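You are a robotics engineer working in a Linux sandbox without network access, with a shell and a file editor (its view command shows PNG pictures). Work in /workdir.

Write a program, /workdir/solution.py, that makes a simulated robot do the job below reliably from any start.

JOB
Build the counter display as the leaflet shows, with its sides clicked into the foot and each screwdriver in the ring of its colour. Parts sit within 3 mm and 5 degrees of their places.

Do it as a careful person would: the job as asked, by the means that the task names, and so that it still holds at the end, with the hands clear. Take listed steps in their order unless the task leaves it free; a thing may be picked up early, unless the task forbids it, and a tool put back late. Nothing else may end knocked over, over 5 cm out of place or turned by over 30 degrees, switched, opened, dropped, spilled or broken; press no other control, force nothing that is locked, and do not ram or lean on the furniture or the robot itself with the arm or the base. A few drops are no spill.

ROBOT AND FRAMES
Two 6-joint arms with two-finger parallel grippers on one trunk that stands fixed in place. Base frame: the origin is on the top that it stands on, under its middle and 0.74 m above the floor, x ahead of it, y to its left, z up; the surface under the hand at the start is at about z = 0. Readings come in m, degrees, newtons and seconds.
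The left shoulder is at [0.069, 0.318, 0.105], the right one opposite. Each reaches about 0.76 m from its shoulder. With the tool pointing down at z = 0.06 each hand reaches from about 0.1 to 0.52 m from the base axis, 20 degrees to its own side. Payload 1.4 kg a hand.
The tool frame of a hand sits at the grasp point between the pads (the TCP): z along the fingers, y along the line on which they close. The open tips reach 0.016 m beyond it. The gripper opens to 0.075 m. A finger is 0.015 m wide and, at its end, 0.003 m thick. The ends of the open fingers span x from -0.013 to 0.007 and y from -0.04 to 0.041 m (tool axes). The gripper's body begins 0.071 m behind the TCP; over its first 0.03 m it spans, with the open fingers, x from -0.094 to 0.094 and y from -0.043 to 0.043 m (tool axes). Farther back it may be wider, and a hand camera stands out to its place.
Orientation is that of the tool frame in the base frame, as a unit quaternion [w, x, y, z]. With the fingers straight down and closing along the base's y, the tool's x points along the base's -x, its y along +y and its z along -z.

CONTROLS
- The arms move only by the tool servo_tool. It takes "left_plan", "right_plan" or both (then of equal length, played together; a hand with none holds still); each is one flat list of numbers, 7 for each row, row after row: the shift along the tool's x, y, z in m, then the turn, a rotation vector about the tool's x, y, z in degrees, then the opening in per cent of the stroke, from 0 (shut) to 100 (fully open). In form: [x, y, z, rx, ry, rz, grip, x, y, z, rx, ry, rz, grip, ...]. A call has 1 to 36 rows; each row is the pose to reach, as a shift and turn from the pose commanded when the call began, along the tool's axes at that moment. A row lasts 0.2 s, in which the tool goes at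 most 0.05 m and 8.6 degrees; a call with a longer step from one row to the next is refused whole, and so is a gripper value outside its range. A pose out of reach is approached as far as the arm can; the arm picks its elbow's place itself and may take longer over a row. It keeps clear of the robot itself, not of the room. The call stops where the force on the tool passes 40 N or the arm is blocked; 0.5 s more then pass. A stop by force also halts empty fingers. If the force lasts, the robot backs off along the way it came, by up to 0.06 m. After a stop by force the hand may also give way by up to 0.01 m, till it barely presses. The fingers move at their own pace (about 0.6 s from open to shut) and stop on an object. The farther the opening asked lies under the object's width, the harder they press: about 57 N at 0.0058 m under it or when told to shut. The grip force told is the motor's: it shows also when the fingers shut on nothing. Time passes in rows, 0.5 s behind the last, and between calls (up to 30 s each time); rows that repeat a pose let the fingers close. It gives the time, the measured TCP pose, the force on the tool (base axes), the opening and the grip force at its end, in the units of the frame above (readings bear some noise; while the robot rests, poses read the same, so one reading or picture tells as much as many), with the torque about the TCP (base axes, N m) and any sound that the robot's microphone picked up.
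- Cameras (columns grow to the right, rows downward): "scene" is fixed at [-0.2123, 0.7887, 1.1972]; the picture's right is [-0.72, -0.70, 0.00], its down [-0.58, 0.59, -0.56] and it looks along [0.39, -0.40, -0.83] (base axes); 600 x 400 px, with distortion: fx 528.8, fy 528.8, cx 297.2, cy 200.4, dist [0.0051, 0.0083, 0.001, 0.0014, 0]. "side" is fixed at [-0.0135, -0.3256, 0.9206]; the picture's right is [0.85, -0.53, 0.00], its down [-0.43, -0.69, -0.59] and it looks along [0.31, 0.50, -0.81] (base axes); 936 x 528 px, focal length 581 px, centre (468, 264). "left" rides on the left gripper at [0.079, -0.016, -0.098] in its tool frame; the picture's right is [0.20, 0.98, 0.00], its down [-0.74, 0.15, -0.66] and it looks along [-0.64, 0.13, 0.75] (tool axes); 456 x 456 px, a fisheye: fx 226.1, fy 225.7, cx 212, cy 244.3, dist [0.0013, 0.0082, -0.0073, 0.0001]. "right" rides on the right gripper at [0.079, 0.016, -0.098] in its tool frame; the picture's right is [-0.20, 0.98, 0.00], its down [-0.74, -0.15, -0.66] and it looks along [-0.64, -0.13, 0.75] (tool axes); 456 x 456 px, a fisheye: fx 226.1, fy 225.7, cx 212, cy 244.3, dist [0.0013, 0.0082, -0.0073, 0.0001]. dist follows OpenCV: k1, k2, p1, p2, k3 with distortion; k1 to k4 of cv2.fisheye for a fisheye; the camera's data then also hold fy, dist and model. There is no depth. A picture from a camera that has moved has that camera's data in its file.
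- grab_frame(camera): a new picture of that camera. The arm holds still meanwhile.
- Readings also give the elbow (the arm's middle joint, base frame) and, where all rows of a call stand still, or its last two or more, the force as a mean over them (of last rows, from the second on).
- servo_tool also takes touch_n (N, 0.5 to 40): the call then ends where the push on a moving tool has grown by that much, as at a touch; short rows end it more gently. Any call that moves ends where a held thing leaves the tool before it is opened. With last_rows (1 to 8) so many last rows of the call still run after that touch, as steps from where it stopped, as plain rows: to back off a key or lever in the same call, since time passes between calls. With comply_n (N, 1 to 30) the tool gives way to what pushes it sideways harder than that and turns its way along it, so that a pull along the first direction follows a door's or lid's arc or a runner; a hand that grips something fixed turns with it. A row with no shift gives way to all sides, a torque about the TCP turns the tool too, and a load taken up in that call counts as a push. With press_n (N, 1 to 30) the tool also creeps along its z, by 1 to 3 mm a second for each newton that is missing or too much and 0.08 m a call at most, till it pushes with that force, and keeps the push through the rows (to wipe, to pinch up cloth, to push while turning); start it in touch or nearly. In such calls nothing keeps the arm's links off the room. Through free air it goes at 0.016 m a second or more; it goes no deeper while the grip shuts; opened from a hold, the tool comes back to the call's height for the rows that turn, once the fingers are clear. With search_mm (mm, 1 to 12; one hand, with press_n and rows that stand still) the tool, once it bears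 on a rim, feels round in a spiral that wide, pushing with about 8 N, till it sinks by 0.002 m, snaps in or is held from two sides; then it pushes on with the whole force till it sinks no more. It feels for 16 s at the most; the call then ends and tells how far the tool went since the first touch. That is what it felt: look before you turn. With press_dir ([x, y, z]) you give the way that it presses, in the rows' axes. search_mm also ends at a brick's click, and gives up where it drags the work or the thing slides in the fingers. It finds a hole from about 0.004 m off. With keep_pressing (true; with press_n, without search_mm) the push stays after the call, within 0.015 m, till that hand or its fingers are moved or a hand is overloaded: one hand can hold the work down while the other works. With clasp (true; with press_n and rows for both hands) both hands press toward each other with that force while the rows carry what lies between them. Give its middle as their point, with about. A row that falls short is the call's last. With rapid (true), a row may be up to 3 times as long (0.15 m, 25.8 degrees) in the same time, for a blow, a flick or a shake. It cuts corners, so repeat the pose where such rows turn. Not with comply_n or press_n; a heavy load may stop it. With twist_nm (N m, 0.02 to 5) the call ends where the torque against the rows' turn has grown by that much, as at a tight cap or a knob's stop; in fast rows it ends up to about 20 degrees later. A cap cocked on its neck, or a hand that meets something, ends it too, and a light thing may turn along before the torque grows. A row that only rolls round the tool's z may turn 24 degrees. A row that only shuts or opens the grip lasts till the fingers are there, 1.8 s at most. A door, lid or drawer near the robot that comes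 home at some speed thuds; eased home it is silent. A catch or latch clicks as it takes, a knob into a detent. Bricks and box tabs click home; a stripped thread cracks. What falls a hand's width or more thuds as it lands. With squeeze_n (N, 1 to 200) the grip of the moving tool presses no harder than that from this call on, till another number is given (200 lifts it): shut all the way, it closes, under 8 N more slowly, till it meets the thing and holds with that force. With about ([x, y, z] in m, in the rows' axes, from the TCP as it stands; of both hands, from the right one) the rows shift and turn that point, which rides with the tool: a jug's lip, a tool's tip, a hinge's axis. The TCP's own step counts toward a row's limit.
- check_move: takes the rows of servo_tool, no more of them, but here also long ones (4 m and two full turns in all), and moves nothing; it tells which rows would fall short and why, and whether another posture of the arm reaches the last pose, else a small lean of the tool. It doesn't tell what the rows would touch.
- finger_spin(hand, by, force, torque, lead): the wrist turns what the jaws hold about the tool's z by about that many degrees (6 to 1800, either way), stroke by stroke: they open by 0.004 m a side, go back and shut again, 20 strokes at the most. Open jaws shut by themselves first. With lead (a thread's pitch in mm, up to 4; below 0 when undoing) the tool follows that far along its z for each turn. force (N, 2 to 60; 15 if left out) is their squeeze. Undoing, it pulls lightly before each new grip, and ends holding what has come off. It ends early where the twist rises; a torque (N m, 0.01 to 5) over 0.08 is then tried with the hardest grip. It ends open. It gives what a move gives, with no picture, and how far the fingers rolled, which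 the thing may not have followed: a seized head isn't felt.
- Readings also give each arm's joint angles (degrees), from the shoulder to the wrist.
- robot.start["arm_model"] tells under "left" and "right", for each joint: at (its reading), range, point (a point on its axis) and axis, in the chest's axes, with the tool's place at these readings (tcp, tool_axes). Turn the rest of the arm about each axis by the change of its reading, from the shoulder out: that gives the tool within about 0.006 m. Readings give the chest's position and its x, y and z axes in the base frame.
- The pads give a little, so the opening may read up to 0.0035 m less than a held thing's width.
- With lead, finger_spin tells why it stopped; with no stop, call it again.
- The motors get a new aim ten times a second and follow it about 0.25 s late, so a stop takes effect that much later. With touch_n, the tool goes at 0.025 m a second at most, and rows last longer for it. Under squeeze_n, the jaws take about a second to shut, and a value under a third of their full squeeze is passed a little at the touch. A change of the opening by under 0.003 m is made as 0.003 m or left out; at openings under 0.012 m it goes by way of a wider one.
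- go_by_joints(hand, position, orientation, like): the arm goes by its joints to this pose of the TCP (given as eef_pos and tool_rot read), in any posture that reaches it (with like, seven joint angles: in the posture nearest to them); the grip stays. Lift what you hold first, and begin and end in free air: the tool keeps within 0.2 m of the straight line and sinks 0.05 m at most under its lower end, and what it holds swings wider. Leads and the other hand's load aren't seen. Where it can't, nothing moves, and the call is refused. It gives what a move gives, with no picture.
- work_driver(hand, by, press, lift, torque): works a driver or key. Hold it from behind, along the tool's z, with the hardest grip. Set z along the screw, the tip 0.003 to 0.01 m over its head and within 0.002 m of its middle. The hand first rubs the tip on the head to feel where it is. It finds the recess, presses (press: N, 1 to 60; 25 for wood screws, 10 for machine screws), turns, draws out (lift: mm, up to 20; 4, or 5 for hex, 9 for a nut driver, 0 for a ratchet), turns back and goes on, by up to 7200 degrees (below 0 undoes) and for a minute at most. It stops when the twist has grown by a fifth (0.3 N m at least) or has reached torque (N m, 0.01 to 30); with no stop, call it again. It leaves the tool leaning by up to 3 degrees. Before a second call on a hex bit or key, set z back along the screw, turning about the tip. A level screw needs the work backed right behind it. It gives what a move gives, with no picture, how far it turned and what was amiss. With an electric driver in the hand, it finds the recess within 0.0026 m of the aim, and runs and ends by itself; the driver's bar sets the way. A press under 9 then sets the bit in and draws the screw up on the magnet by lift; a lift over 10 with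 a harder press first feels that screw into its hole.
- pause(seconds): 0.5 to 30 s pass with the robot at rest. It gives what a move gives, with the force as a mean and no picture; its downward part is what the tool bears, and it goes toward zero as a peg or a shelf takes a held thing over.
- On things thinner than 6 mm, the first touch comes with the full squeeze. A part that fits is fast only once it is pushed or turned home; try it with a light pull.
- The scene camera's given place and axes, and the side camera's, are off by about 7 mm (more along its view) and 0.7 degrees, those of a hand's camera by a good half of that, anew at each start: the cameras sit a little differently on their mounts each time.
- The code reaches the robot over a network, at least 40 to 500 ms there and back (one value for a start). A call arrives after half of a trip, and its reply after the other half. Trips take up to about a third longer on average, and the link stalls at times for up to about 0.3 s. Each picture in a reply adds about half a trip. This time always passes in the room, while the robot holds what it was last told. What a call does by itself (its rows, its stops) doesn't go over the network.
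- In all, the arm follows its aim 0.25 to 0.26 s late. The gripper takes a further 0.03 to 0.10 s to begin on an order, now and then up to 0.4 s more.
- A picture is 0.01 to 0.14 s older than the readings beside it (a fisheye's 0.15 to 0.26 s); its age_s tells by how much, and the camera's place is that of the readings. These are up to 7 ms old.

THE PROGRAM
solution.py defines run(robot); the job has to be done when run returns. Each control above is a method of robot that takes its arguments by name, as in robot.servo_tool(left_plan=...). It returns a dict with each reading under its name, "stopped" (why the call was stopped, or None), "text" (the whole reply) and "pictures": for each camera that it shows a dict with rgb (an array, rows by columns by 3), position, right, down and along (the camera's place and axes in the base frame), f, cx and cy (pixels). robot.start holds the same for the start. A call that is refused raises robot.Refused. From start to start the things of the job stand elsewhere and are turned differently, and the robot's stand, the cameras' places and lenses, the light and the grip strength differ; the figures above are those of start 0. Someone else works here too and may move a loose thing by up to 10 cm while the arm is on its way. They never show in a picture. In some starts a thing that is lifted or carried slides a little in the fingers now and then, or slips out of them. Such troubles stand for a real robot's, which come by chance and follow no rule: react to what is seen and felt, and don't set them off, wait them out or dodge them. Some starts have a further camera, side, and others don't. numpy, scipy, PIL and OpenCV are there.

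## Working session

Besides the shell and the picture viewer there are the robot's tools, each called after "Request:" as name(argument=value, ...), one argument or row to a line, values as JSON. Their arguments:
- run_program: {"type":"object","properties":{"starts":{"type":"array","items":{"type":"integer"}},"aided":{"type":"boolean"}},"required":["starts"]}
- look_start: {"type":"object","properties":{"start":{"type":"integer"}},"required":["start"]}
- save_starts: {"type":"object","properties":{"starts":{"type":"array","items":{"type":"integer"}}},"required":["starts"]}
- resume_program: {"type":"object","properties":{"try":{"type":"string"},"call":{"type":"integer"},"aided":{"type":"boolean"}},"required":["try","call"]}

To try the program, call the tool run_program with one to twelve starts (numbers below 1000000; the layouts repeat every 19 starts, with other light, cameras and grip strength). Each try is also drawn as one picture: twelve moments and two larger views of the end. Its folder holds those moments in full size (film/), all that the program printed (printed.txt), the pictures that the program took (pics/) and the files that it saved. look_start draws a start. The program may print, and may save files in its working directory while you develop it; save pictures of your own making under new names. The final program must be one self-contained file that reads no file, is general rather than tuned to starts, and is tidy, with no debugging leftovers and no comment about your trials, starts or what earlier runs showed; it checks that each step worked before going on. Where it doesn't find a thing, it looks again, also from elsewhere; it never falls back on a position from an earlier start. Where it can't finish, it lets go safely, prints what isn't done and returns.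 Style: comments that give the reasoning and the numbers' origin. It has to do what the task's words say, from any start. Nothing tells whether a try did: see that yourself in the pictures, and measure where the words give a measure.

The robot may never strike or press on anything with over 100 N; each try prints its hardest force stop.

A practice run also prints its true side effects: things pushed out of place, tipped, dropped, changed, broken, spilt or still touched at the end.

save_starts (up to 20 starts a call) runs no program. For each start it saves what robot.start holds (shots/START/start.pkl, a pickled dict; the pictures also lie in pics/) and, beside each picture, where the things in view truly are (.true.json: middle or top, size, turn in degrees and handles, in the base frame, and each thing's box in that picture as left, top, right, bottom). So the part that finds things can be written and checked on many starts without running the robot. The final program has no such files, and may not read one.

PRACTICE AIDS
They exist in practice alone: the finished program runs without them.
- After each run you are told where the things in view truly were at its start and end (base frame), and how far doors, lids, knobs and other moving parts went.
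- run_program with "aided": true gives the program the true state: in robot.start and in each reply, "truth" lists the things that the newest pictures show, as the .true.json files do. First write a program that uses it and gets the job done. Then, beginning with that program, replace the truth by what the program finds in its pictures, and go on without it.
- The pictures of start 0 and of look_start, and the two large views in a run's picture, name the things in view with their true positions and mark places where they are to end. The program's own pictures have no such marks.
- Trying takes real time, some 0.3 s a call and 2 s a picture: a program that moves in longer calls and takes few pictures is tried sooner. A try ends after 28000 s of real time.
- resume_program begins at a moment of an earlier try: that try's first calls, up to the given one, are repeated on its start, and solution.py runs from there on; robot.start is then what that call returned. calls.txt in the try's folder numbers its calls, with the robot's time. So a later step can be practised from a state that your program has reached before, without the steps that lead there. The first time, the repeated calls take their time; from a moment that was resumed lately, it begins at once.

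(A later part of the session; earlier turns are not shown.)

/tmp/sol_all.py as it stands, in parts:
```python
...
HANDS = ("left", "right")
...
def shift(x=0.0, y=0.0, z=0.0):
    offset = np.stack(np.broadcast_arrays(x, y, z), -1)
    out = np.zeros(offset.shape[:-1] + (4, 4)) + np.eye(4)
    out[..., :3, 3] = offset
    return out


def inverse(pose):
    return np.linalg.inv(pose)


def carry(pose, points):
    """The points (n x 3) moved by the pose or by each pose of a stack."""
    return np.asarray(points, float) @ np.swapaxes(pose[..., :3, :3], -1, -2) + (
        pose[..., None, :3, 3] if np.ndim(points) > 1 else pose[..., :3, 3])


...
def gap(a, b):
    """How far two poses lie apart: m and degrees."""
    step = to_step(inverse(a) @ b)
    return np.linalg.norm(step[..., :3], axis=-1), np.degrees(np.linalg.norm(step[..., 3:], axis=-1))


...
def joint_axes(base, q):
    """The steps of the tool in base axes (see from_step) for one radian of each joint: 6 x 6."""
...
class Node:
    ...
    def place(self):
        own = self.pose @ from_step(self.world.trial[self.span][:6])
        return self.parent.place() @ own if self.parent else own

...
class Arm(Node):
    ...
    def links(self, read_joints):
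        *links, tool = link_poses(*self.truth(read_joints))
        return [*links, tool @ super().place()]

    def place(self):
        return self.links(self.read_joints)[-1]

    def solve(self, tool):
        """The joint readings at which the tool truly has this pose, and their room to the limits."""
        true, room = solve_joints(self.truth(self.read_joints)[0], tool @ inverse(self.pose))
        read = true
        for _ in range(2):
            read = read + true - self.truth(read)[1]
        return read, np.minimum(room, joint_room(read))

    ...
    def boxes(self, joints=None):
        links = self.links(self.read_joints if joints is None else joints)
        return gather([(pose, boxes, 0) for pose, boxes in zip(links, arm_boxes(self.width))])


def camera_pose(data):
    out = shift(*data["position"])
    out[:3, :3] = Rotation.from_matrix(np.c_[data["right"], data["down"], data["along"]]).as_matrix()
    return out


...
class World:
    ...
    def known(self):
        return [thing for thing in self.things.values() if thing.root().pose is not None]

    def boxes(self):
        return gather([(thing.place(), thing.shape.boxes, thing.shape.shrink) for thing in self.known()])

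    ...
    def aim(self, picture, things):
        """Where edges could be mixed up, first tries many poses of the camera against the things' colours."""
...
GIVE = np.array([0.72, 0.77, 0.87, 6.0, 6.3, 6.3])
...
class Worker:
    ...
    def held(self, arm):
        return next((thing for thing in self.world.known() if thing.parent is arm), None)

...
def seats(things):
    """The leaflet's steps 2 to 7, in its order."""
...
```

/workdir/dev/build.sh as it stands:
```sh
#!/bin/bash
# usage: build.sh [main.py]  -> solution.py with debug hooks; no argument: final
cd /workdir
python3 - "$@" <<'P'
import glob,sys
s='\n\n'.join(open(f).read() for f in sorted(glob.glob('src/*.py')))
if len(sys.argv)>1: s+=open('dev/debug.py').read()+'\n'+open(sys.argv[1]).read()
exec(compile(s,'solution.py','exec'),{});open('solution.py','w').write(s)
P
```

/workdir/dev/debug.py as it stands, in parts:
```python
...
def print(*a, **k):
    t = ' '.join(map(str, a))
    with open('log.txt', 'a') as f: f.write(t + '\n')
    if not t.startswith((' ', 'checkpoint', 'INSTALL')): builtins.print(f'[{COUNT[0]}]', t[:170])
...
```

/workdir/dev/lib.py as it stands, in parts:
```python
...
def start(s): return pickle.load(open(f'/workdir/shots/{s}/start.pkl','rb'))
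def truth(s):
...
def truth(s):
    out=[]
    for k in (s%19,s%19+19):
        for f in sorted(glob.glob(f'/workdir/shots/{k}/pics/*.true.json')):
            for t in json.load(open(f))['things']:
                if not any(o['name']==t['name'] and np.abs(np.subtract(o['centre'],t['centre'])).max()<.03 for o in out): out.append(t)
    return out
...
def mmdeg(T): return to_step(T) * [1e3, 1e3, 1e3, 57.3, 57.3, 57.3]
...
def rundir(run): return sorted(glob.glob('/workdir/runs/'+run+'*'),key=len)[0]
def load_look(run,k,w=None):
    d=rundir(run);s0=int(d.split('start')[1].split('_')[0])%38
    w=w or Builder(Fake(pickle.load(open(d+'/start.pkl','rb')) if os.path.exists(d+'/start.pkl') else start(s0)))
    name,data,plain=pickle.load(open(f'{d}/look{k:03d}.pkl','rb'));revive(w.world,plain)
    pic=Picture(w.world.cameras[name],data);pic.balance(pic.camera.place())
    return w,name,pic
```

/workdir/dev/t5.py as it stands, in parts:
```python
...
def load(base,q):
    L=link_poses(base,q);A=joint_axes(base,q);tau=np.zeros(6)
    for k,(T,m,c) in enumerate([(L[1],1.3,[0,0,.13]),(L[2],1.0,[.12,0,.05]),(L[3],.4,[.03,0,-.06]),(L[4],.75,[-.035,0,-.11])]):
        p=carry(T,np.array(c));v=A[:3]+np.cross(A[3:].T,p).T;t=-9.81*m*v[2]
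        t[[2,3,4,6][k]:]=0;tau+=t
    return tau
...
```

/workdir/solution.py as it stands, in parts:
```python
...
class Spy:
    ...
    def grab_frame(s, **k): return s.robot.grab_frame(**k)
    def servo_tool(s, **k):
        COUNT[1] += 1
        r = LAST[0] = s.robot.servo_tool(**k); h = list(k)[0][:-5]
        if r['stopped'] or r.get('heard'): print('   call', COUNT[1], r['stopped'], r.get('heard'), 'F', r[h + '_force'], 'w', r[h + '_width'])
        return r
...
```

```bash
cd /workdir/dev; cat > t32.py <<'E'
exec(open('lib.py').read())
for run in ('020_start9','020_start0','020_start1'):
    w=None;D={'left':[],'right':[]}
    for k in range(1,150):
        if not os.path.exists(rundir(run)+f'/look{k:03d}.pkl'): continue
        w,name,pic=load_look(run,k,w)
        if name in HANDS: a=w.arms[name];D[name].append(np.r_[k,mmdeg(inverse(a.aim)@a.read)])
    for h in HANDS:
        d=np.array(D[h]);print(run,h,'median',np.median(d[:,1:],0),'mad',np.median(np.abs(d[:,1:]-np.median(d[:,1:],0)),0),'mount',w.arms[h].told_mount[:3,3]*1e3)
    print(np.array(D['left'])[:14].round(2))
for s in range(8):
    st=start(s);w=World(st);print(s,[(a.told_mount[:3,3]*1e3).round(1) for a in w.arms.values()],st['left_eef_pos'],st['left_tool_rot'],st['pictures']['left']['position'])
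E
python3 t32.py
```

```text
020_start9 left median [ 1.77 -0.14 -0.56  0.07  0.12  0.09] mad [0.44 0.24 0.27 0.05 0.06 0.04] mount [ 77.83 -15.54 -96.94]
020_start9 right median [-0.69  0.06 -0.28 -0.01 -0.1   0.02] mad [0.41 0.22 0.16 0.05 0.05 0.04] mount [ 79.64  16.25 -98.95]
[[ 3.    0.68 -0.12  0.11  0.09  0.12  0.11]
 [ 4.    0.11 -0.32  0.08 -0.    0.05  0.13]
 [ 5.    1.8   0.23 -0.56  0.08  0.14  0.12]
 [ 6.    1.26 -0.14 -0.21  0.05  0.04  0.07]
 [ 7.    0.15 -1.39  0.32  0.07 -0.01 -0.02]
 [ 8.    0.06 -1.78 -0.08  0.13  0.14  0.06]
 [19.    1.89  0.04 -1.35  0.02  0.07  0.1 ]
 [21.    1.84  0.01 -1.26  0.04  0.06  0.1 ]
 [23.    1.81 -0.06 -1.05  0.07  0.05  0.11]
 [25.    1.8  -0.08 -1.05  0.09  0.05  0.11]
 [27.    1.77 -0.14 -0.84  0.12  0.03  0.1 ]
 [29.    1.77 -0.16 -0.61  0.13  0.03  0.09]
 [31.    1.79 -0.19 -0.49  0.15  0.02  0.09]
 [33.    1.78 -0.2  -0.49  0.16  0.02  0.09]]
020_start0 left median [ 0.72  0.31 -0.14 -0.03  0.12  0.02] mad [0.41 0.37 0.33 0.05 0.08 0.05] mount [ 78.08 -16.16 -97.13]
020_start0 right median [-0.4   0.83 -0.16 -0.15  0.09 -0.04] mad [0.36 0.46 0.32 0.07 0.03 0.08] mount [ 79.45  16.32 -98.15]
[[ 3.    0.17  0.12  0.09 -0.02  0.15  0.02]
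 [ 4.   -0.02  0.36  0.03  0.04  0.14  0.09]
 [ 5.    1.14  0.58 -0.69 -0.1   0.02  0.02]
 [ 6.    0.7   0.44  0.02  0.02  0.04 -0.02]
 [ 7.    0.35 -0.05  0.48 -0.04  0.33  0.03]
 [ 8.    0.41 -0.79  0.13 -0.04  0.15  0.07]
 [12.    0.72  0.25  0.18  0.01  0.23 -0.04]
 [13.    0.72  0.25  0.18  0.01  0.23 -0.04]
 [14.    0.47  0.33  0.06 -0.04  0.22  0.02]
 [15.    0.16  0.08  0.44  0.05  0.09 -0.02]
 [16.    0.35  0.7   0.02  0.01  0.17  0.01]
 [17.    0.36  0.32  0.46 -0.01  0.11  0.07]
 [18.    0.45  0.46  0.18 -0.    0.06  0.05]
 [20.    0.2  -0.04  0.24 -0.05  0.19 -0.01]]
020_start1 left median [-0.07  0.   -0.45  0.09  0.   -0.  ] mad [0.29 0.18 0.25 0.05 0.05 0.06] mount [ 79.17 -15.59 -97.37]
020_start1 right median [-0.58  1.19 -0.39  0.04  0.01 -0.  ] mad [0.42 0.28 0.25 0.06 0.07 0.05] mount [ 79.12  15.24 -98.59]
[[ 3.   -0.05  0.04 -0.15  0.06 -0.05  0.05]
 [ 4.   -0.53  0.24  0.04  0.03  0.07 -0.03]
 [ 5.    0.31 -0.39 -0.56  0.    0.04 -0.03]
 [ 6.    0.23  0.04 -0.15  0.15 -0.09  0.07]
 [ 7.   -0.49 -0.41  0.55  0.09  0.    0.02]
 [ 8.   -1.15 -0.55  0.57 -0.04 -0.01  0.09]
 [12.    0.14  0.16 -0.62  0.11 -0.01  0.03]
 [13.    0.14  0.16 -0.62  0.11 -0.01  0.03]
 [14.   -0.38 -0.12  0.02  0.11  0.09 -0.02]
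 [15.   -0.23 -0.03  0.2   0.16  0.02 -0.12]
 [16.   -0.03 -0.12 -0.42  0.03  0.1  -0.04]
 [17.   -0.21  0.17 -0.28  0.04  0.22  0.03]
 [18.   -0.21  0.17 -0.28  0.04  0.22  0.03]
 [19.   -0.12  0.41 -0.16  0.04 -0.05  0.03]]
0 [array([ 78.1, -16.2, -97.1]), array([ 79.4,  16.3, -98.1])] [0.1895, 0.6313, 0.1104] [0.002, -0.002, 1.0, 0.012] [0.11 0.61 0.21]
1 [array([ 79.2, -15.6, -97.4]), array([ 79.1,  15.2, -98.6])] [0.3978, 0.296, 0.1125] [-0.009, 0.0, 1.0, -0.004] [0.32 0.28 0.21]
2 [array([ 78.2, -16.5, -97.6]), array([ 78.9,  17.3, -98.3])] [0.3989, 0.2961, 0.112] [-0.007, 0.0, 1.0, -0.003] [0.32 0.28 0.21]
3 [array([ 77.4, -16.6, -97.4]), array([ 79.7,  17.2, -98.4])] [0.1581, 0.5411, 0.1249] [-0.005, -0.001, 1.0, 0.006] [0.08 0.52 0.22]
4 [array([ 78. , -16.2, -97.4]), array([ 79.8,  16.5, -98.2])] [0.1877, 0.6303, 0.1154] [-0.002, -0.001, 1.0, 0.01] [0.11 0.61 0.21]
5 [array([ 79.7, -16. , -97.3]), array([ 78. ,  15.4, -98.3])] [0.3985, 0.2966, 0.1123] [-0.007, -0.001, 1.0, -0.003] [0.32 0.28 0.21]
6 [array([ 77.8, -16.8, -97.7]), array([ 78.7,  16.8, -98.2])] [0.3985, 0.2963, 0.1122] [-0.007, 0.0, 1.0, -0.003] [0.32 0.28 0.21]
7 [array([ 78.4, -15.4, -97.2]), array([ 79.1,  15.1, -98.5])] [0.3969, 0.2964, 0.1117] [-0.011, 0.0, 1.0, -0.003] [0.32 0.28 0.21]
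```

```bash
cd /workdir; cp solution.py /tmp/sol_020.py; cat > dev/x30.py <<'E'

def run(robot):
    rec=[]
    st=robot.start
    def keep(tag,cmd,r,pic):
        rec.append(dict(tag=tag,cmd=cmd,r={k:v for k,v in r.items() if k.startswith('left') or k=='time'},pic={k:v for k,v in pic.items() if k!='rgb'}))
    keep('start',np.zeros(3),st,st['pictures']['left'])
    total=np.zeros(3)
    def step(tag,d,n=1):
        nonlocal total
        rows=[[*(np.array(d)*(k+1)/n),0,0,0,100] for k in range(n)]
        rows+=[rows[-1]]*2
        r=robot.servo_tool(left_plan=np.ravel(rows).tolist());total=total+d
        keep(tag,total.copy(),r,robot.grab_frame(camera='left')['pictures']['left'])
    step('up',[0,0,-0.06],4)
    for k in range(3):
        r=robot.pause(seconds=1);keep('pause',total.copy(),r,robot.grab_frame(camera='left')['pictures']['left'])
    for k in range(3): step('still',[0,0,0])
    for k in range(10): step('y1',[0,0.001,0])
    for k in range(10): step('y-1',[0,-0.001,0])
    for k in range(8): step('x3',[0.003,0,0])
    for k in range(8): step('z12',[0,0,0.012*(-1)**k],3)
    for k in range(6): step('y40',[0,0.04*(-1)**k,0],4)
    pickle.dump(rec,open('rec.pkl','wb'))
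E
dev/build.sh dev/x30.py && echo ok
```

```text
ok
```

Request:
run_program(
  starts=[9],
)

```text
start 9: the program ran to its end; ended at 103 s after 98 calls; force stops 0; side effects: none; picture: runs/021_start9/film.png
truly, at the start (base frame, m): display foot middle [0.309, -0.05, 0.013], turned -82.0 degrees; display sign middle [0.335, -0.399, 0.06], turned 3.0 degrees; green stubby screwdriver middle [0.236, 0.167, 0.013], turned -5.0 degrees; orange stubby screwdriver middle [0.157, 0.2, 0.013], turned 30.0 degrees; two-hole rail middle [0.131, -0.006, 0.007], turned -73.0 degrees; red screwdriver middle [0.396, 0.214, 0.013], turned 85.0 degrees; blue screwdriver middle [0.391, 0.29, 0.013], turned 98.0 degrees; yellow screwdriver middle [0.401, 0.143, 0.013], turned 90.0 degrees; three-hole rail middle [0.452, -0.04, 0.007], turned -89.0 degrees; stepped display side middle [0.288, -0.261, 0.101], turned -87.0 degrees; stepped display side middle [0.292, -0.331, 0.101], turned -87.0 degrees; slotted panel rest middle [0.332, -0.329, 0.013], turned -87.0 degrees; yellow selector cam middle [0.265, -0.473, 0.029], turned -20.0 degrees; green grease tin middle [0.395, 0.52, 0.008], turned -90.0 degrees; yellow bit holder carton middle [0.245, 0.51, 0.008], turned 5.0 degrees; clear model cover middle [0.425, -0.57, 0.012], turned -90.0 degrees
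truly, at the end (base frame, m): display foot middle [0.309, -0.05, 0.013], turned -82.0 degrees; display sign middle [0.335, -0.399, 0.06], turned 3.0 degrees; green stubby screwdriver middle [0.236, 0.167, 0.013], turned -5.0 degrees; orange stubby screwdriver middle [0.157, 0.2, 0.013], turned 30.0 degrees; two-hole rail middle [0.131, -0.006, 0.007], turned -73.0 degrees; red screwdriver middle [0.396, 0.214, 0.013], turned 85.0 degrees; blue screwdriver middle [0.391, 0.29, 0.013], turned 98.0 degrees; yellow screwdriver middle [0.401, 0.143, 0.013], turned 90.0 degrees; three-hole rail middle [0.452, -0.04, 0.007], turned -89.0 degrees; stepped display side middle [0.288, -0.261, 0.101], turned -87.0 degrees; stepped display side middle [0.292, -0.331, 0.101], turned -87.0 degrees; slotted panel rest middle [0.332, -0.329, 0.013], turned -87.0 degrees; yellow selector cam middle [0.265, -0.473, 0.029], turned -20.0 degrees; green grease tin middle [0.395, 0.52, 0.008], turned -90.0 degrees; yellow bit holder carton middle [0.245, 0.51, 0.008], turned 5.0 degrees; clear model cover middle [0.425, -0.57, 0.012], turned -90.0 degrees
```

```bash
cd /workdir/dev; cat > t33.py <<'E'
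exec(open('lib.py').read())
rec=pickle.load(open('../runs/021_start9/rec.pkl','rb'))
print(rec[1]['r'],rec[1]['pic'])
def rd(r):
    w,x,y,z=r['left_tool_rot'];T=shift(*r['left_eef_pos']);T[:3,:3]=Rotation.from_quat([x,y,z,w]).as_matrix();return T
R0=rd(rec[0]['r']);mount=inverse(R0)@camera_pose(rec[0]['pic']);base=shift(0.06,0.3,0.1051)
mount[:3,3]=[.0787,-.0161,-.0977]
for e in rec:
    R=rd(e['r']);P=camera_pose(e['pic'])@inverse(mount)
    print(f"{e['tag']:6s}",e['cmd']*1e3,'read-cmd',mmdeg(inverse(R0)@R)[:3]-e['cmd']*1e3,'pic-cmd',mmdeg(inverse(R0)@P)[:3]-e['cmd']*1e3,'diff',mmdeg(inverse(R)@P))
E
python3 t33.py
```

```text
{'time': 1.3, 'left_eef_pos': [0.3975, 0.2959, 0.1491], 'left_tool_rot': [-0.005, 0.001, 1.0, -0.004], 'left_force': [-3.7, -0.5, -2.1], 'left_moment': [0.02, -0.06, -0.02], 'left_width': 0.075, 'left_grasp_force': 0.1, 'left_joint angles': [0.4, 26.1, 0.0, 66.9, 87.5, 89.5, 0.4], 'left_elbow': [0.196, 0.2991, 0.3421], 'left hand out of reach, approached as far as the arm can': 'row 3 (row 3: joint 4 at its end (1 is at the shoulder); short by 0.009 m and 0.0 degrees)', "left joints allow a turn about the tool's z of": [120.0, -120.0]} {'position': array([0.32, 0.28, 0.25]), 'right': array([-0.2 ,  0.98, -0.01]), 'down': array([0.74, 0.16, 0.65]), 'along': array([ 0.64,  0.13, -0.76]), 'f': 226.1, 'cx': 212.0, 'cy': 244.3, 'fy': 225.7, 'dist': array([ 0.  ,  0.01, -0.01,  0.  ]), 'model': 'fisheye', 'age_s': 0.244}
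start  [0. 0. 0.] read-cmd [0. 0. 0.] pic-cmd [-0.87  0.56  0.76] diff [-0.87  0.56  0.76 -0.    0.   -0.  ]
up     [  0.   0. -60.] read-cmd [ 1.12 -0.29 24.02] pic-cmd [-0.24  0.37 24.6 ] diff [-1.35  0.66  0.59  0.03 -0.   -0.03]
pause  [  0.   0. -60.] read-cmd [ 0.82 -0.29 24.01] pic-cmd [-0.25  0.37 24.58] diff [-1.06  0.66  0.59  0.03  0.1  -0.03]
pause  [  0.   0. -60.] read-cmd [ 0.72 -0.29 24.01] pic-cmd [-0.26  0.37 24.57] diff [-0.98  0.66  0.58  0.02  0.1   0.08]
pause  [  0.   0. -60.] read-cmd [ 0.72 -0.19 24.01] pic-cmd [-0.37  0.37 24.46] diff [-1.09  0.56  0.47  0.03  0.09  0.08]
still  [  0.   0. -60.] read-cmd [ 0.62 -0.19 23.91] pic-cmd [-0.38  0.38 24.46] diff [-0.99  0.57  0.56  0.03  0.09  0.08]
still  [  0.   0. -60.] read-cmd [ 0.62 -0.19 23.91] pic-cmd [-0.39  0.48 24.45] diff [-1.    0.67  0.55  0.03  0.08  0.08]
still  [  0.   0. -60.] read-cmd [ 0.62 -0.19 23.91] pic-cmd [-0.4   0.48 24.44] diff [-1.01  0.67  0.55  0.02  0.07  0.08]
y1     [  0.   1. -60.] read-cmd [ 0.33 -0.79 23.6 ] pic-cmd [-0.66 -0.15 24.27] diff [-0.98  0.64  0.69  0.02  0.14  0.03]
y1     [  0.   2. -60.] read-cmd [ 0.23 -0.99 23.59] pic-cmd [-0.65 -0.54 24.16] diff [-0.88  0.45  0.59  0.02  0.14  0.02]
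y1     [  0.   3. -60.] read-cmd [ 0.33 -0.69 23.58] pic-cmd [-0.55 -0.27 23.94] diff [-0.88  0.42  0.37  0.02  0.13  0.09]
y1     [  0.   4. -60.] read-cmd [ 0.43 -1.19 23.58] pic-cmd [-0.4  -0.46 24.18] diff [-0.83  0.73  0.61  0.02  0.05  0.08]
y1     [  0.   5. -60.] read-cmd [ 0.23 -1.49 23.77] pic-cmd [-0.58 -0.87 24.01] diff [-0.81  0.61  0.25  0.02  0.12  0.09]
y1     [  0.   6. -60.] read-cmd [ 0.33 -1.29 23.76] pic-cmd [-0.66 -0.6  24.31] diff [-0.99  0.69  0.57  0.03  0.13  0.1 ]
y1     [  0.   7. -60.] read-cmd [ 0.34 -1.49 23.75] pic-cmd [-0.54 -0.99 24.22] diff [-0.87  0.5   0.48  0.01  0.14  0.  ]
y1     [  0.   8. -60.] read-cmd [ 0.14 -1.59 23.84] pic-cmd [-0.56 -0.83 24.4 ] diff [-0.69  0.76  0.57  0.    0.14  0.04]
y1     [  0.   9. -60.] read-cmd [ 0.14 -1.59 23.73] pic-cmd [-0.45 -1.05 24.11] diff [-0.58  0.54  0.39  0.01  0.14  0.04]
y1     [  0.  10. -60.] read-cmd [ 0.34 -1.89 23.63] pic-cmd [-0.43 -1.2  24.23] diff [-0.77  0.69  0.6   0.01  0.16  0.08]
y-1    [  0.   9. -60.] read-cmd [ 0.05 -1.19 23.23] pic-cmd [-0.38 -0.32 23.86] diff [-0.43  0.87  0.64  0.01  0.18  0.09]
y-1    [  0.   8. -60.] read-cmd [ 0.25 -0.29 23.33] pic-cmd [-0.38  0.33 23.87] diff [-0.62  0.63  0.55  0.01  0.07  0.01]
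y-1    [  0.   7. -60.] read-cmd [ 0.35  0.41 23.34] pic-cmd [-0.56  0.75 23.91] diff [-0.9   0.34  0.58  0.04  0.1   0.05]
y-1    [  0.   6. -60.] read-cmd [ 0.24  0.41 23.45] pic-cmd [-0.64  1.07 24.03] diff [-0.88  0.66  0.59  0.02  0.11  0.05]
y-1    [  0.   5. -60.] read-cmd [ 0.24  0.61 23.45] pic-cmd [-0.55  1.25 24.02] diff [-0.78  0.65  0.58  0.01  0.1   0.  ]
y-1    [  0.   4. -60.] read-cmd [ 0.24  1.21 23.55] pic-cmd [-0.51  1.88 24.15] diff [-0.74  0.67  0.61  0.01  0.12 -0.02]
y-1    [  0.   3. -60.] read-cmd [ 0.23  1.01 23.76] pic-cmd [-0.57  1.44 24.31] diff [-0.79  0.42  0.55  0.04  0.03 -0.02]
y-1    [  0.   2. -60.] read-cmd [ 0.63  0.61 23.88] pic-cmd [-0.25  1.29 24.41] diff [-0.87  0.67  0.54  0.02  0.1   0.08]
y-1    [  0.   1. -60.] read-cmd [ 0.63  1.51 23.88] pic-cmd [-0.23  2.28 24.52] diff [-0.86  0.77  0.65  0.02  0.11  0.08]
y-1    [  0.   0. -60.] read-cmd [ 0.72  0.91 24.1 ] pic-cmd [-0.11  1.58 24.47] diff [-0.82  0.66  0.38  0.04  0.13  0.06]
x3     [  3.   0. -60.] read-cmd [ 0.18  1.02 26.15] pic-cmd [-0.6   1.62 26.6 ] diff [-0.78  0.59  0.45  0.02  0.1   0.06]
x3     [  6.   0. -60.] read-cmd [ 0.9   0.81 25.32] pic-cmd [-0.31  1.83 25.72] diff [-1.21  1.02  0.39  0.02  0.14  0.05]
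x3     [  9.   0. -60.] read-cmd [ 1.49  0.9  25.49] pic-cmd [ 0.61  1.4  26.2 ] diff [-0.89  0.49  0.7   0.02  0.1   0.06]
x3     [ 12.   0. -60.] read-cmd [ 1.69  0.3  25.76] pic-cmd [ 0.92  0.91 26.35] diff [-0.78  0.61  0.58 -0.09  0.05  0.04]
x3     [ 15.   0. -60.] read-cmd [ 1.71  0.68 24.82] pic-cmd [ 0.81  1.   25.31] diff [-0.9   0.31  0.49  0.04  0.09  0.03]
x3     [ 18.   0. -60.] read-cmd [ 1.9   0.78 25.18] pic-cmd [ 0.9   1.17 25.51] diff [-1.    0.38  0.32  0.02  0.08 -0.  ]
x3     [ 21.   0. -60.] read-cmd [ 1.8   0.17 25.15] pic-cmd [ 0.74  0.91 25.35] diff [-1.06  0.73  0.2   0.02  0.11  0.03]
x3     [ 24.   0. -60.] read-cmd [ 1.28  0.38 26.19] pic-cmd [ 0.66  0.91 26.52] diff [-0.62  0.53  0.32  0.03  0.07  0.02]
z12    [ 24.   0. -48.] read-cmd [ 1.24  0.17 26.2 ] pic-cmd [ 0.39  0.77 26.6 ] diff [-0.85  0.59  0.4   0.04  0.06  0.04]
z12    [ 24.   0. -60.] read-cmd [ 0.78  0.58 26.18] pic-cmd [-0.25  1.04 26.77] diff [-1.03  0.46  0.59  0.04  0.06 -0.01]
z12    [ 24.   0. -48.] read-cmd [ 1.35  0.37 25.6 ] pic-cmd [ 0.62  0.78 25.86] diff [-0.74  0.41  0.26  0.03  0.06  0.04]
z12    [ 24.   0. -60.] read-cmd [ 0.47  0.49 26.98] pic-cmd [-0.36  0.9  27.46] diff [-0.82  0.41  0.49  0.02  0.06 -0.02]
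z12    [ 24.   0. -48.] read-cmd [ 1.38  0.26 24.5 ] pic-cmd [ 0.35  0.69 25.01] diff [-1.03  0.42  0.51  0.04  0.07  0.02]
z12    [ 24.   0. -60.] read-cmd [ 0.29  0.28 25.78] pic-cmd [-0.5   0.8  26.14] diff [-0.79  0.53  0.37  0.04  0.08  0.01]
z12    [ 24.   0. -48.] read-cmd [ 1.27  0.06 25.  ] pic-cmd [ 0.63  0.68 25.3 ] diff [-0.64  0.62  0.3   0.02  0.06  0.04]
z12    [ 24.   0. -60.] read-cmd [ 0.3  -0.03 25.48] pic-cmd [-0.28  0.7  25.65] diff [-0.58  0.72  0.18  0.02  0.09  0.04]
y40    [ 24.  40. -60.] read-cmd [ 0.7   0.06 24.16] pic-cmd [-0.25  0.53 24.75] diff [-0.94  0.46  0.6  -0.05  0.05  0.03]
y40    [ 24.   0. -60.] read-cmd [-0.2   1.17 25.16] pic-cmd [-1.21  1.75 25.69] diff [-1.01  0.57  0.53  0.03  0.02  0.07]
y40    [ 24.  40. -60.] read-cmd [ 1.48 -1.43 24.79] pic-cmd [ 0.62 -0.83 25.28] diff [-0.86  0.6   0.49 -0.02  0.04  0.08]
y40    [ 24.   0. -60.] read-cmd [ 0.89  1.18 26.08] pic-cmd [-0.37  1.85 26.56] diff [-1.25  0.67  0.48  0.02  0.06 -0.03]
y40    [ 24.  40. -60.] read-cmd [ 1.79 -0.53 24.69] pic-cmd [ 0.54 -0.18 25.49] diff [-1.25  0.35  0.81 -0.02  0.05  0.01]
y40    [ 24.   0. -60.] read-cmd [-0.    1.58 25.56] pic-cmd [-0.92  2.42 26.14] diff [-0.91  0.84  0.58  0.03  0.02  0.01]
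```

```bash
cd /workdir
cd dev; cat > t31.py <<'E'
exec(open('lib.py').read())
w=None
for k in (76,77,78,79,80,81,102,103,104,105,106):
    w,name,pic=load_look('020_start1',k,w)
    T=w.things;foot=T['foot'];sg=T['sign'];a=w.arms['right']
    print(k,name,'sign',mmdeg(inverse(foot.place()@shift(.051,0,.162))@sg.place()).round(1),'arm',(a.place()[:3,3]*1e3).round(1),'read',(a.read[:3,3]*1e3).round(1),'aim',(a.aim[:3,3]*1e3).round(1),a.read_joints.round())
E
python3 t31.py; sed -n 186,206p ../runs/020_start1/log.txt | cut -c1-200;  sed -n 255,267p ../runs/020_start1/log.txt | cut -c1-200; sed -n 296,306p ../runs/020_start1/calls.txt
```

```text
76 right sign [  26.5 -394.3  -12.2  -37.7  -13.6  -17.4] arm [316.5 -55.5 244.6] read [317.8 -50.2 248.7] aim [318.6 -50.1 248.6] [ 44. -12.  98.  46.  -8. -32.]
77 right sign [  26.5 -394.2  -12.1  -37.8  -13.6  -17.9] arm [316.6 -54.3 244.8] read [317.9 -49.4 248.7] aim [318.5 -49.8 248.6] [ 44. -12.  98.  46.  -8. -32.]
78 right sign [ 7.8 -6.5 35.  -2.6  0.3 -1.6] arm [372.8 272.9 259.2] read [368.4 275.4 271.7] aim [370.  275.1 271. ] [ 55.  41.  50.  11. -27.  -6.]
79 left sign [ 9.7 -5.  34.8 -2.4  0.3 -2.1] arm [374.1 274.1 258.7] read [368.4 275.4 271.7] aim [370.  275.1 271. ] [ 55.  41.  50.  11. -27.  -6.]
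80 right sign [-0.8  0.4 44.  -1.1  0.5 -0.1] arm [366.5 276.5 266.1] read [360.9 277.9 279. ] aim [362.  277.4 280.1] [ 56.  40.  51.   9. -29.  -5.]
81 left sign [-2.1  4.  46.7  0.4  0.4  0.3] arm [365.9 277.  265.6] read [360.9 277.9 279. ] aim [362.  277.4 280.1] [ 56.  40.  51.   9. -29.  -5.]
102 right sign [ 4.7 -8.1  0.4 -0.3 -0.3 -2.8] arm [348.8 160.7 242.2] read [345.2 161.6 251.9] aim [346.5 161.9 250.8] [ 49.  13.  98. -11. -32.  -7.]
103 right sign [ 6.1 -8.1  0.3 -0.9 -0.3 -3.4] arm [355.7 211.7 233.5] read [350.9 213.3 245.1] aim [352.  213.3 244.4] [ 53.  23.  86.  -9. -27.  -6.]
104 right sign [ 6.1 -7.1 -0.6 -1.1 -0.3 -3.5] arm [366.8 271.1 222.7] read [361.7 273.  235.6] aim [362.7 273.3 234.7] [ 56.  36.  68.  -5. -25.  -5.]
105 right sign [ 0.5  0.7 42.  -1.   0.4 -0.6] arm [368.1 278.6 264.4] read [362.9 280.  277.3] aim [362.6 281.3 276.8] [ 56.  41.  51.   9. -28.  -5.]
106 left sign [-1.4  4.  42.5  0.2  0.8 -0.7] arm [367.2 279.9 263.8] read [362.9 280.  277.3] aim [362.6 281.3 276.8] [ 56.  41.  51.   9. -28.  -5.]
   clamp w 0.0045 [ 0.6  0.  -0.7  0.  -0.1  0. ]
  look 72 left c209 t494 [-0.   0.6  0.8  0.1  0.1 -0. ] foot:0.44/58 rest:0.97/69 leaflet:0.95/27 sign:0.99/77 second:0.91/111 three:0.89/36 two:1.00/16
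     in hand w 0.0045 [ 0.9  0.9 -0.3  0.7 -0.5 -0. ]
 MEET [-30.   5.  92.  49.  51.  72.] at [  0. -90.  58.] z [ 0.    0.98 -0.17] x [-0.   -0.17 -0.98]
  look 73 left c212 t505 [ 0.4  0.1  0.5 -0.1 -0.1  0.1] rest:1.00/32 sign:0.96/75
     in hand w 0.0045 [ 1.2  1.6  0.8  0.6 -0.2 -0.1]
  look 74 right c216 t514 [ 0.3 -0.7  1.  -0.1  0.2  0.2] foot:0.37/43 rest:1.00/92 leaflet:0.78/23 sign:0.89/58 first:0.80/28 second:0.87/51 three:0.49/57 two:0.74/50
  look 75 right c218 t518 [ 0.3 -0.2  0.3 -0.1 -0.   0.1] foot:0.40/44 rest:0.99/102 leaflet:0.75/25 sign:0.88/64 first:0.87/27 second:0.91/53 three:0.49/59 two:0.69/52
  look 76 right c220 t522 [ 0.3  0.2  0.4 -0.1  0.   0. ] foot:0.38/44 rest:0.97/106 leaflet:0.74/23 sign:0.78/81 first:0.67/26 second:0.90/62 three:0.51/49 two:0.76/54
   clamp w 0.0045 [-0.4  0.  -0.   0.  -0.  -0. ]
  look 77 right c225 t529 [ 0.1  0.  -0.1 -0.   0.   0. ] foot:0.44/44 rest:0.97/105 leaflet:0.71/27 sign:0.73/61 first:0.75/32 second:0.91/64 three:0.54/50 two:0.77/54
     in hand w 0.0045 [ 0.3  0.2 -0.1 -0.  -0.   0.2]
checkpoint sign_above call 230 time 555.7
  look 78 right c231 t556 [-1.  -1.5  1.1 -0.2 -0.1 -0. ] leaflet:0.41/34 sign:0.71/63 first:0.76/29 second:0.91/48 three:0.78/125 two:0.77/21
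  look 79 left c232 t556 [0.9 0.5 0.3 0.1 0.2 0. ] leaflet:0.41/44 rest:0.98/12 sign:1.00/115 first:0.89/82 second:0.92/89 three:0.94/303 two:0.86/54
     in hand w 0.0045 [ 0.  -0.4  2.   0.4  0.2  0.2]
     seen [ 6.6 -2.6 39.2 14.8 -3.  29.2] rot [-2.6  0.2 -2.1]
Trying again, as the right arm was held up.
INSTALL sign t 563.0 call 235
checkpoint sign_above call 239 time 577.8
  look 80 right c240 t578 [ 0.4 -0.7  0.1  0.   0.1  0.1] leaflet:0.40/31 sign:0.69/60 first:0.87/40 second:0.92/49 three:0.84/114 two:0.69/30 orange:0.49/6
INSTALL sign t 649.8 call 289
 PICK sign right at [  0. -90.  58.] z [ 0.    0.98 -0.17] x [-0.   -0.17 -0.98]
  look 102 right c293 t658 [-1.2 -0.4 -0.3 -0.   0.1 -0. ] leaflet:0.29/37 sign:0.78/56 first:0.74/17 second:0.84/100 three:0.85/56 two:0.73/67
  look 103 right c296 t663 [0.  0.7 0.1 0.  0.1 0.1] leaflet:0.33/38 sign:0.65/61 first:0.77/20 second:0.69/91 three:0.79/70 two:0.61/38
  look 104 right c298 t668 [-0.9 -0.5  1.  -0.2  0.   0.1] leaflet:0.40/36 sign:0.47/60 first:0.72/24 second:0.69/75 three:0.81/84
   clamp w 0.0048 [ 0.8 -0.   0.2 -0.  -0.1 -0. ]
Trying again, as the right arm was held up.
INSTALL sign t 677.2 call 303
checkpoint sign_above call 305 time 686.7
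  look 105 right c306 t687 [ 0.7 -1.3  0.6 -0.   0.1  0.2] leaflet:0.44/31 sign:0.66/62 first:0.90/40 second:0.98/49 three:0.85/114 two:0.65/31 orange:0.51/6
  look 106 left c307 t687 [ 0.6 -0.3  0.9 -0.2  0.  -0. ] foot:1.00/34 leaflet:0.66/18 sign:1.00/106 first:0.93/123 second:0.93/87 three:0.93/301 two:0.73/66 yellow:0.88/9 blue:0.74/11 red:0.88/18
     in hand w 0.0045 [ 1.1 -0.4  4.   0.1 -1.5  0.4]
     seen [-1.7  7.4 41.8  0.7  7.4 43.1] rot [ 0.3  1.  -0.6]
296 663.5 s grab_frame
297 667.6 s servo_tool
298 667.9 s grab_frame
299 669.8 s servo_tool
300 671.2 s servo_tool
301 673.7 s servo_tool
302 675.0 s servo_tool
303 677.2 s servo_tool
304 679.8 s servo_tool
305 686.7 s servo_tool
306 686.9 s grab_frame
```

```bash
cd /workdir/dev; cat > t34.py <<'E'
exec(open('lib.py').read())
import re
def tau(w,a,q):
    th=next((t for t in w.world.known() if t.parent is a),None)
    if th is None: return np.zeros(6)
    tool=a.links(q)[-1];c=carry(tool@th.pose,th.shape.boxes[:,0].mean(0));f=np.array([0,0,1.0])
    return joint_axes(*a.truth(q)).T@np.r_[f,np.cross(c,f)]
for run in ('020_start1','020_start9','020_start0'):
    L=open(rundir(run)+'/log.txt').read().split('\n');w=None
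    for i,l in enumerate(L):
        if l.startswith('checkpoint') and '_above' in l:
            k=int(L[i+1].split()[1]);w,name,pic=load_look(run,k,w)
            a=w.arms[name];th=w.held(a);s=next(s for s in seats(w.things) if s.part is th)
            rel=inverse(s.base.place())@th.place();s.goal=s.goals[np.argmin([gap(g,rel)[1] for g in s.goals])]
            q=a.solve(s.tool(s.entry+0.02))[0];dq=q-a.read_joints;t=tau(w,a,q)
            # previous look of this arm
            for j in range(k-1,0,-1):
                w,n2,_=load_look(run,j,w)
                if n2==name: break
            t0=tau(w,a,a.read_joints)
            print(run[4:],k,th.name[:6],'q',q.round(),'short',dq.round(1),'deg/N',(GIVE*t).round(2)[1:],'before',(GIVE*t0).round(2)[1:])
E
python3 t34.py
```

```text
start1 19 first  q [38.  0. 99. 58. 19. 40.] short [ 0.4 -0.3  0.5 -0.9  0.2  0.7] deg/N [-0.24 -0.27 -0.37  0.19 -0.  ] before [-0.18 -0.28 -0.42 -0.15 -0.  ]
start1 35 second q [ -9. -20. 117.  53.  -1.  -2.] short [ 0.3 -0.4  0.4 -0.3 -0.1  0.4] deg/N [-0.19 -0.29 -0.5  -0.01 -0.  ] before [-0.21 -0.27 -0.36 -0.2  -0.  ]
start1 47 three- q [ -2.  -1. 105.  74. -30.  96.] short [ 0.1  1.1 -0.2 -0.1  0.1 -0.2] deg/N [-0.2  -0.23 -0.06 -0.49 -0.  ] before [-0.29 -0.18  0.23  0.45  0.  ]
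start1 60 two-ho q [  9. -16. 118.  71.  -4. 104.] short [ 0.1  0.2 -0.1 -0.8  0.7 -0.1] deg/N [-0.16 -0.25 -0.22 -0.25  0.02] before [-0.18 -0.17  0.29  0.04 -0.  ]
start1 78 sign q [ 56.  41.  50.   9. -29.  -5.] short [ 0.2 -0.1 -0.9 -1.8 -1.6  0.7] deg/N [-0.55 -0.47 -1.74 -0.13  0.  ] before [-0.31 -0.4  -1.32 -0.05 -0.06]
start1 80 sign q [ 55.  40.  51.   8. -30.  -5.] short [-0.2 -0.7  0.3 -0.8 -0.3  0. ] deg/N [-0.55 -0.47 -1.75 -0.13 -0.01] before [-0.55 -0.46 -1.73 -0.15  0.  ]
start1 105 sign q [ 56.  40.  50.   9. -29.  -5.] short [-0.3 -0.3 -0.9  0.2 -0.9 -0. ] deg/N [-0.55 -0.47 -1.74 -0.13 -0.  ] before [0. 0. 0. 0. 0.]
start1 133 sign q [ 56.  40.  51.   8. -29.  -5.] short [-0.1 -0.2 -0.1 -0.2 -0.3  0.1] deg/N [-0.54 -0.47 -1.74 -0.13 -0.  ] before [0. 0. 0. 0. 0.]
start9 18 first  q [60. 27. 66. 70. 22. 47.] short [ 0.2 -0.6  1.5 -1.2 -0.2  0.2] deg/N [-0.32 -0.26 -0.32  0.22  0.  ] before [-0.17 -0.29 -0.49  0.05 -0.  ]
start9 40 second q [ 30.  -7. 107.  54.  11.  18.] short [-0.2 -0.2  0.4 -0.7 -0.3  0.1] deg/N [-0.23 -0.29 -0.47  0.11 -0.  ] before [-0.18 -0.29 -0.51 -0.04 -0.01]
start9 56 three- q [-48.  20.  71.  64.  17.  35.] short [ 0.3  1.7 -1.6  1.   1.1  0.1] deg/N [-0.32 -0.28 -0.5   0.19  0.  ] before [-0.38 -0.27 -0.34  0.27  0.  ]
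start9 68 two-ho q [ 46.   4.  99.  71.  -0. -54.] short [ 0.1 -0.1  0.1 -0.1  0.6  0. ] deg/N [-0.24 -0.26 -0.26 -0.05  0.01] before [-0.22 -0.24 -0.18 -0.11 -0.  ]
start9 85 sign q [-31.   9.  66.  59.  42.  36.] short [-0.  -0.3 -0.1 -1.8  0.9 -1.8] deg/N [-0.32 -0.33 -0.96  0.57 -0.  ] before [-0.42 -0.45 -1.73 -0.14  0.33]
start9 105 yellow q [  63.    0.   92.   82.   63. -101.] short [-0.   0.3 -1.2  0.3  0.2 -0.2] deg/N [-0.21 -0.23 -0.14  1.08 -0.  ] before [-0.42 -0.28 -0.44  0.46  0.  ]
start9 126 blue d q [-52. -10.  99.  20.   1.   3.] short [-0.   0.2 -0.  -1.5 -0.4  0. ] deg/N [-0.32 -0.4  -1.33 -0.01  0.  ] before [-0.33 -0.21  0.03  0.96  0.01]
start9 149 red dr q [-43. -22. 106.  25.  10.   6.] short [ 0.3 -0.3  0.7 -2.3  0.4 -0. ] deg/N [-0.27 -0.39 -1.3   0.04 -0.  ] before [-0.28 -0.24 -0.22  0.96  0.01]
start9 172 orange q [ 66. -28. 135.  20.  54.  30.] short [-0.3 -0.3  0.7 -1.1 -0.5  0. ] deg/N [-0.2  -0.34 -0.82  0.47  0.  ] before [-0.13 -0.09  0.79  0.34 -0.01]
start9 194 green  q [-72. -11. 120.  18. -43. -24.] short [-0.4  0.1  1.1 -2.5 -1.2  0.7] deg/N [-0.27 -0.35 -0.88 -0.4  -0.  ] before [-0.12 -0.17  0.18  0.91  0.01]
start0 18 first  q [-14. -36. 129.  56. -11. -19.] short [-0.4 -0.6  0.3 -0.7 -0.1 -0.4] deg/N [-0.15 -0.3  -0.59 -0.12  0.  ] before [-0.32 -0.24 -0.19 -0.37 -0.  ]
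start0 30 second q [63. 21. 73. 68. 27. 56.] short [ 0.2  0.5  0.2 -0.3  0.5  0.3] deg/N [-0.31 -0.26 -0.3   0.25 -0.  ] before [-0.23 -0.29 -0.46  0.12 -0.  ]
start0 42 three- q [-26.  -7.  99.  78.  17.  54.] short [ 0.4  0.5 -0.3 -0.1  0.3  0.1] deg/N [-0.19 -0.24 -0.18  0.16 -0.  ] before [-0.34 -0.23 -0.09  0.17 -0.  ]
start0 54 two-ho q [ -12.  -31.  128.   76.    3. -108.] short [ 0.3 -0.4  1.1 -1.5  0.6 -0.2] deg/N [-0.14 -0.28 -0.4   0.66 -0.08] before [-0.08 -0.1   0.72 -0.28  0.  ]
start0 106 two-ho q [-46. -14. 115.  71.  -2.  36.] short [-0.2  0.3  0.4 -0.8  0.  -0.3] deg/N [-0.16 -0.23 -0.09 -0.17  0.03] before [-0.3  -0.22 -0.02  0.07 -0.  ]
start0 118 sign q [ 47.  27.  41.  63. -39. -26.] short [-0.5  0.6  2.1 -1.7 -1.7 -0.1] deg/N [-0.38 -0.32 -1.   -0.55 -0.  ] before [-0.24 -0.42 -1.36  0.16  0.  ]
start0 132 sign q [ 48.  19.  62.  39. -43. -18.] short [-0.2 -0.2  1.  -1.  -0.  -0.2] deg/N [-0.38 -0.35 -1.04 -0.39 -0.01] before [-0.38 -0.36 -1.05 -0.4  -0.  ]
start0 146 sign q [ 47.  18.  64.  36. -43. -17.] short [-0.1 -0.3  0.1  0.   0.1  0. ] deg/N [-0.38 -0.36 -1.05 -0.39 -0.01] before [-0.38 -0.36 -1.04 -0.4  -0.  ]
start0 168 yellow q [-31. -33. 110.  35.  22.   6.] short [-0.4  0.1  0.4 -1.2 -0.2 -0. ] deg/N [-0.22 -0.38 -1.23  0.14 -0.  ] before [-0.26 -0.17  0.3   0.94  0.04]
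start0 192 blue d q [-58. -34. 107.  51. -48. -28.] short [ 1.7  0.2  0.3 -2.2  1.3  0.8] deg/N [-0.17 -0.32 -0.9  -0.41 -0.  ] before [-0.29 -0.19  0.17  0.96  0.  ]
start0 212 red dr q [-48. -30.  96.  75. -52. -46.] short [ 1.2  0.9 -0.3 -1.1  0.2  0.6] deg/N [-0.14 -0.27 -0.64 -0.58 -0.  ] before [-0.26 -0.21 -0.09  1.08  0.01]
start0 226 orange q [-75. -44. 141.  32. -55. -36.] short [ 0.9 -0.6  0.3 -1.   0.6  1.1] deg/N [-0.15 -0.33 -0.78 -0.51 -0.01] before [-0.12 -0.08  0.83  0.3   0.01]
start0 242 green  q [-69. -39. 129.  67. -55. -64.] short [-0.7  0.1  0.8 -0.6 -1.3 -0.2] deg/N [-0.11 -0.27 -0.38 -0.7  -0.  ] before [-0.1  -0.05  0.95  0.52  0.01]
```

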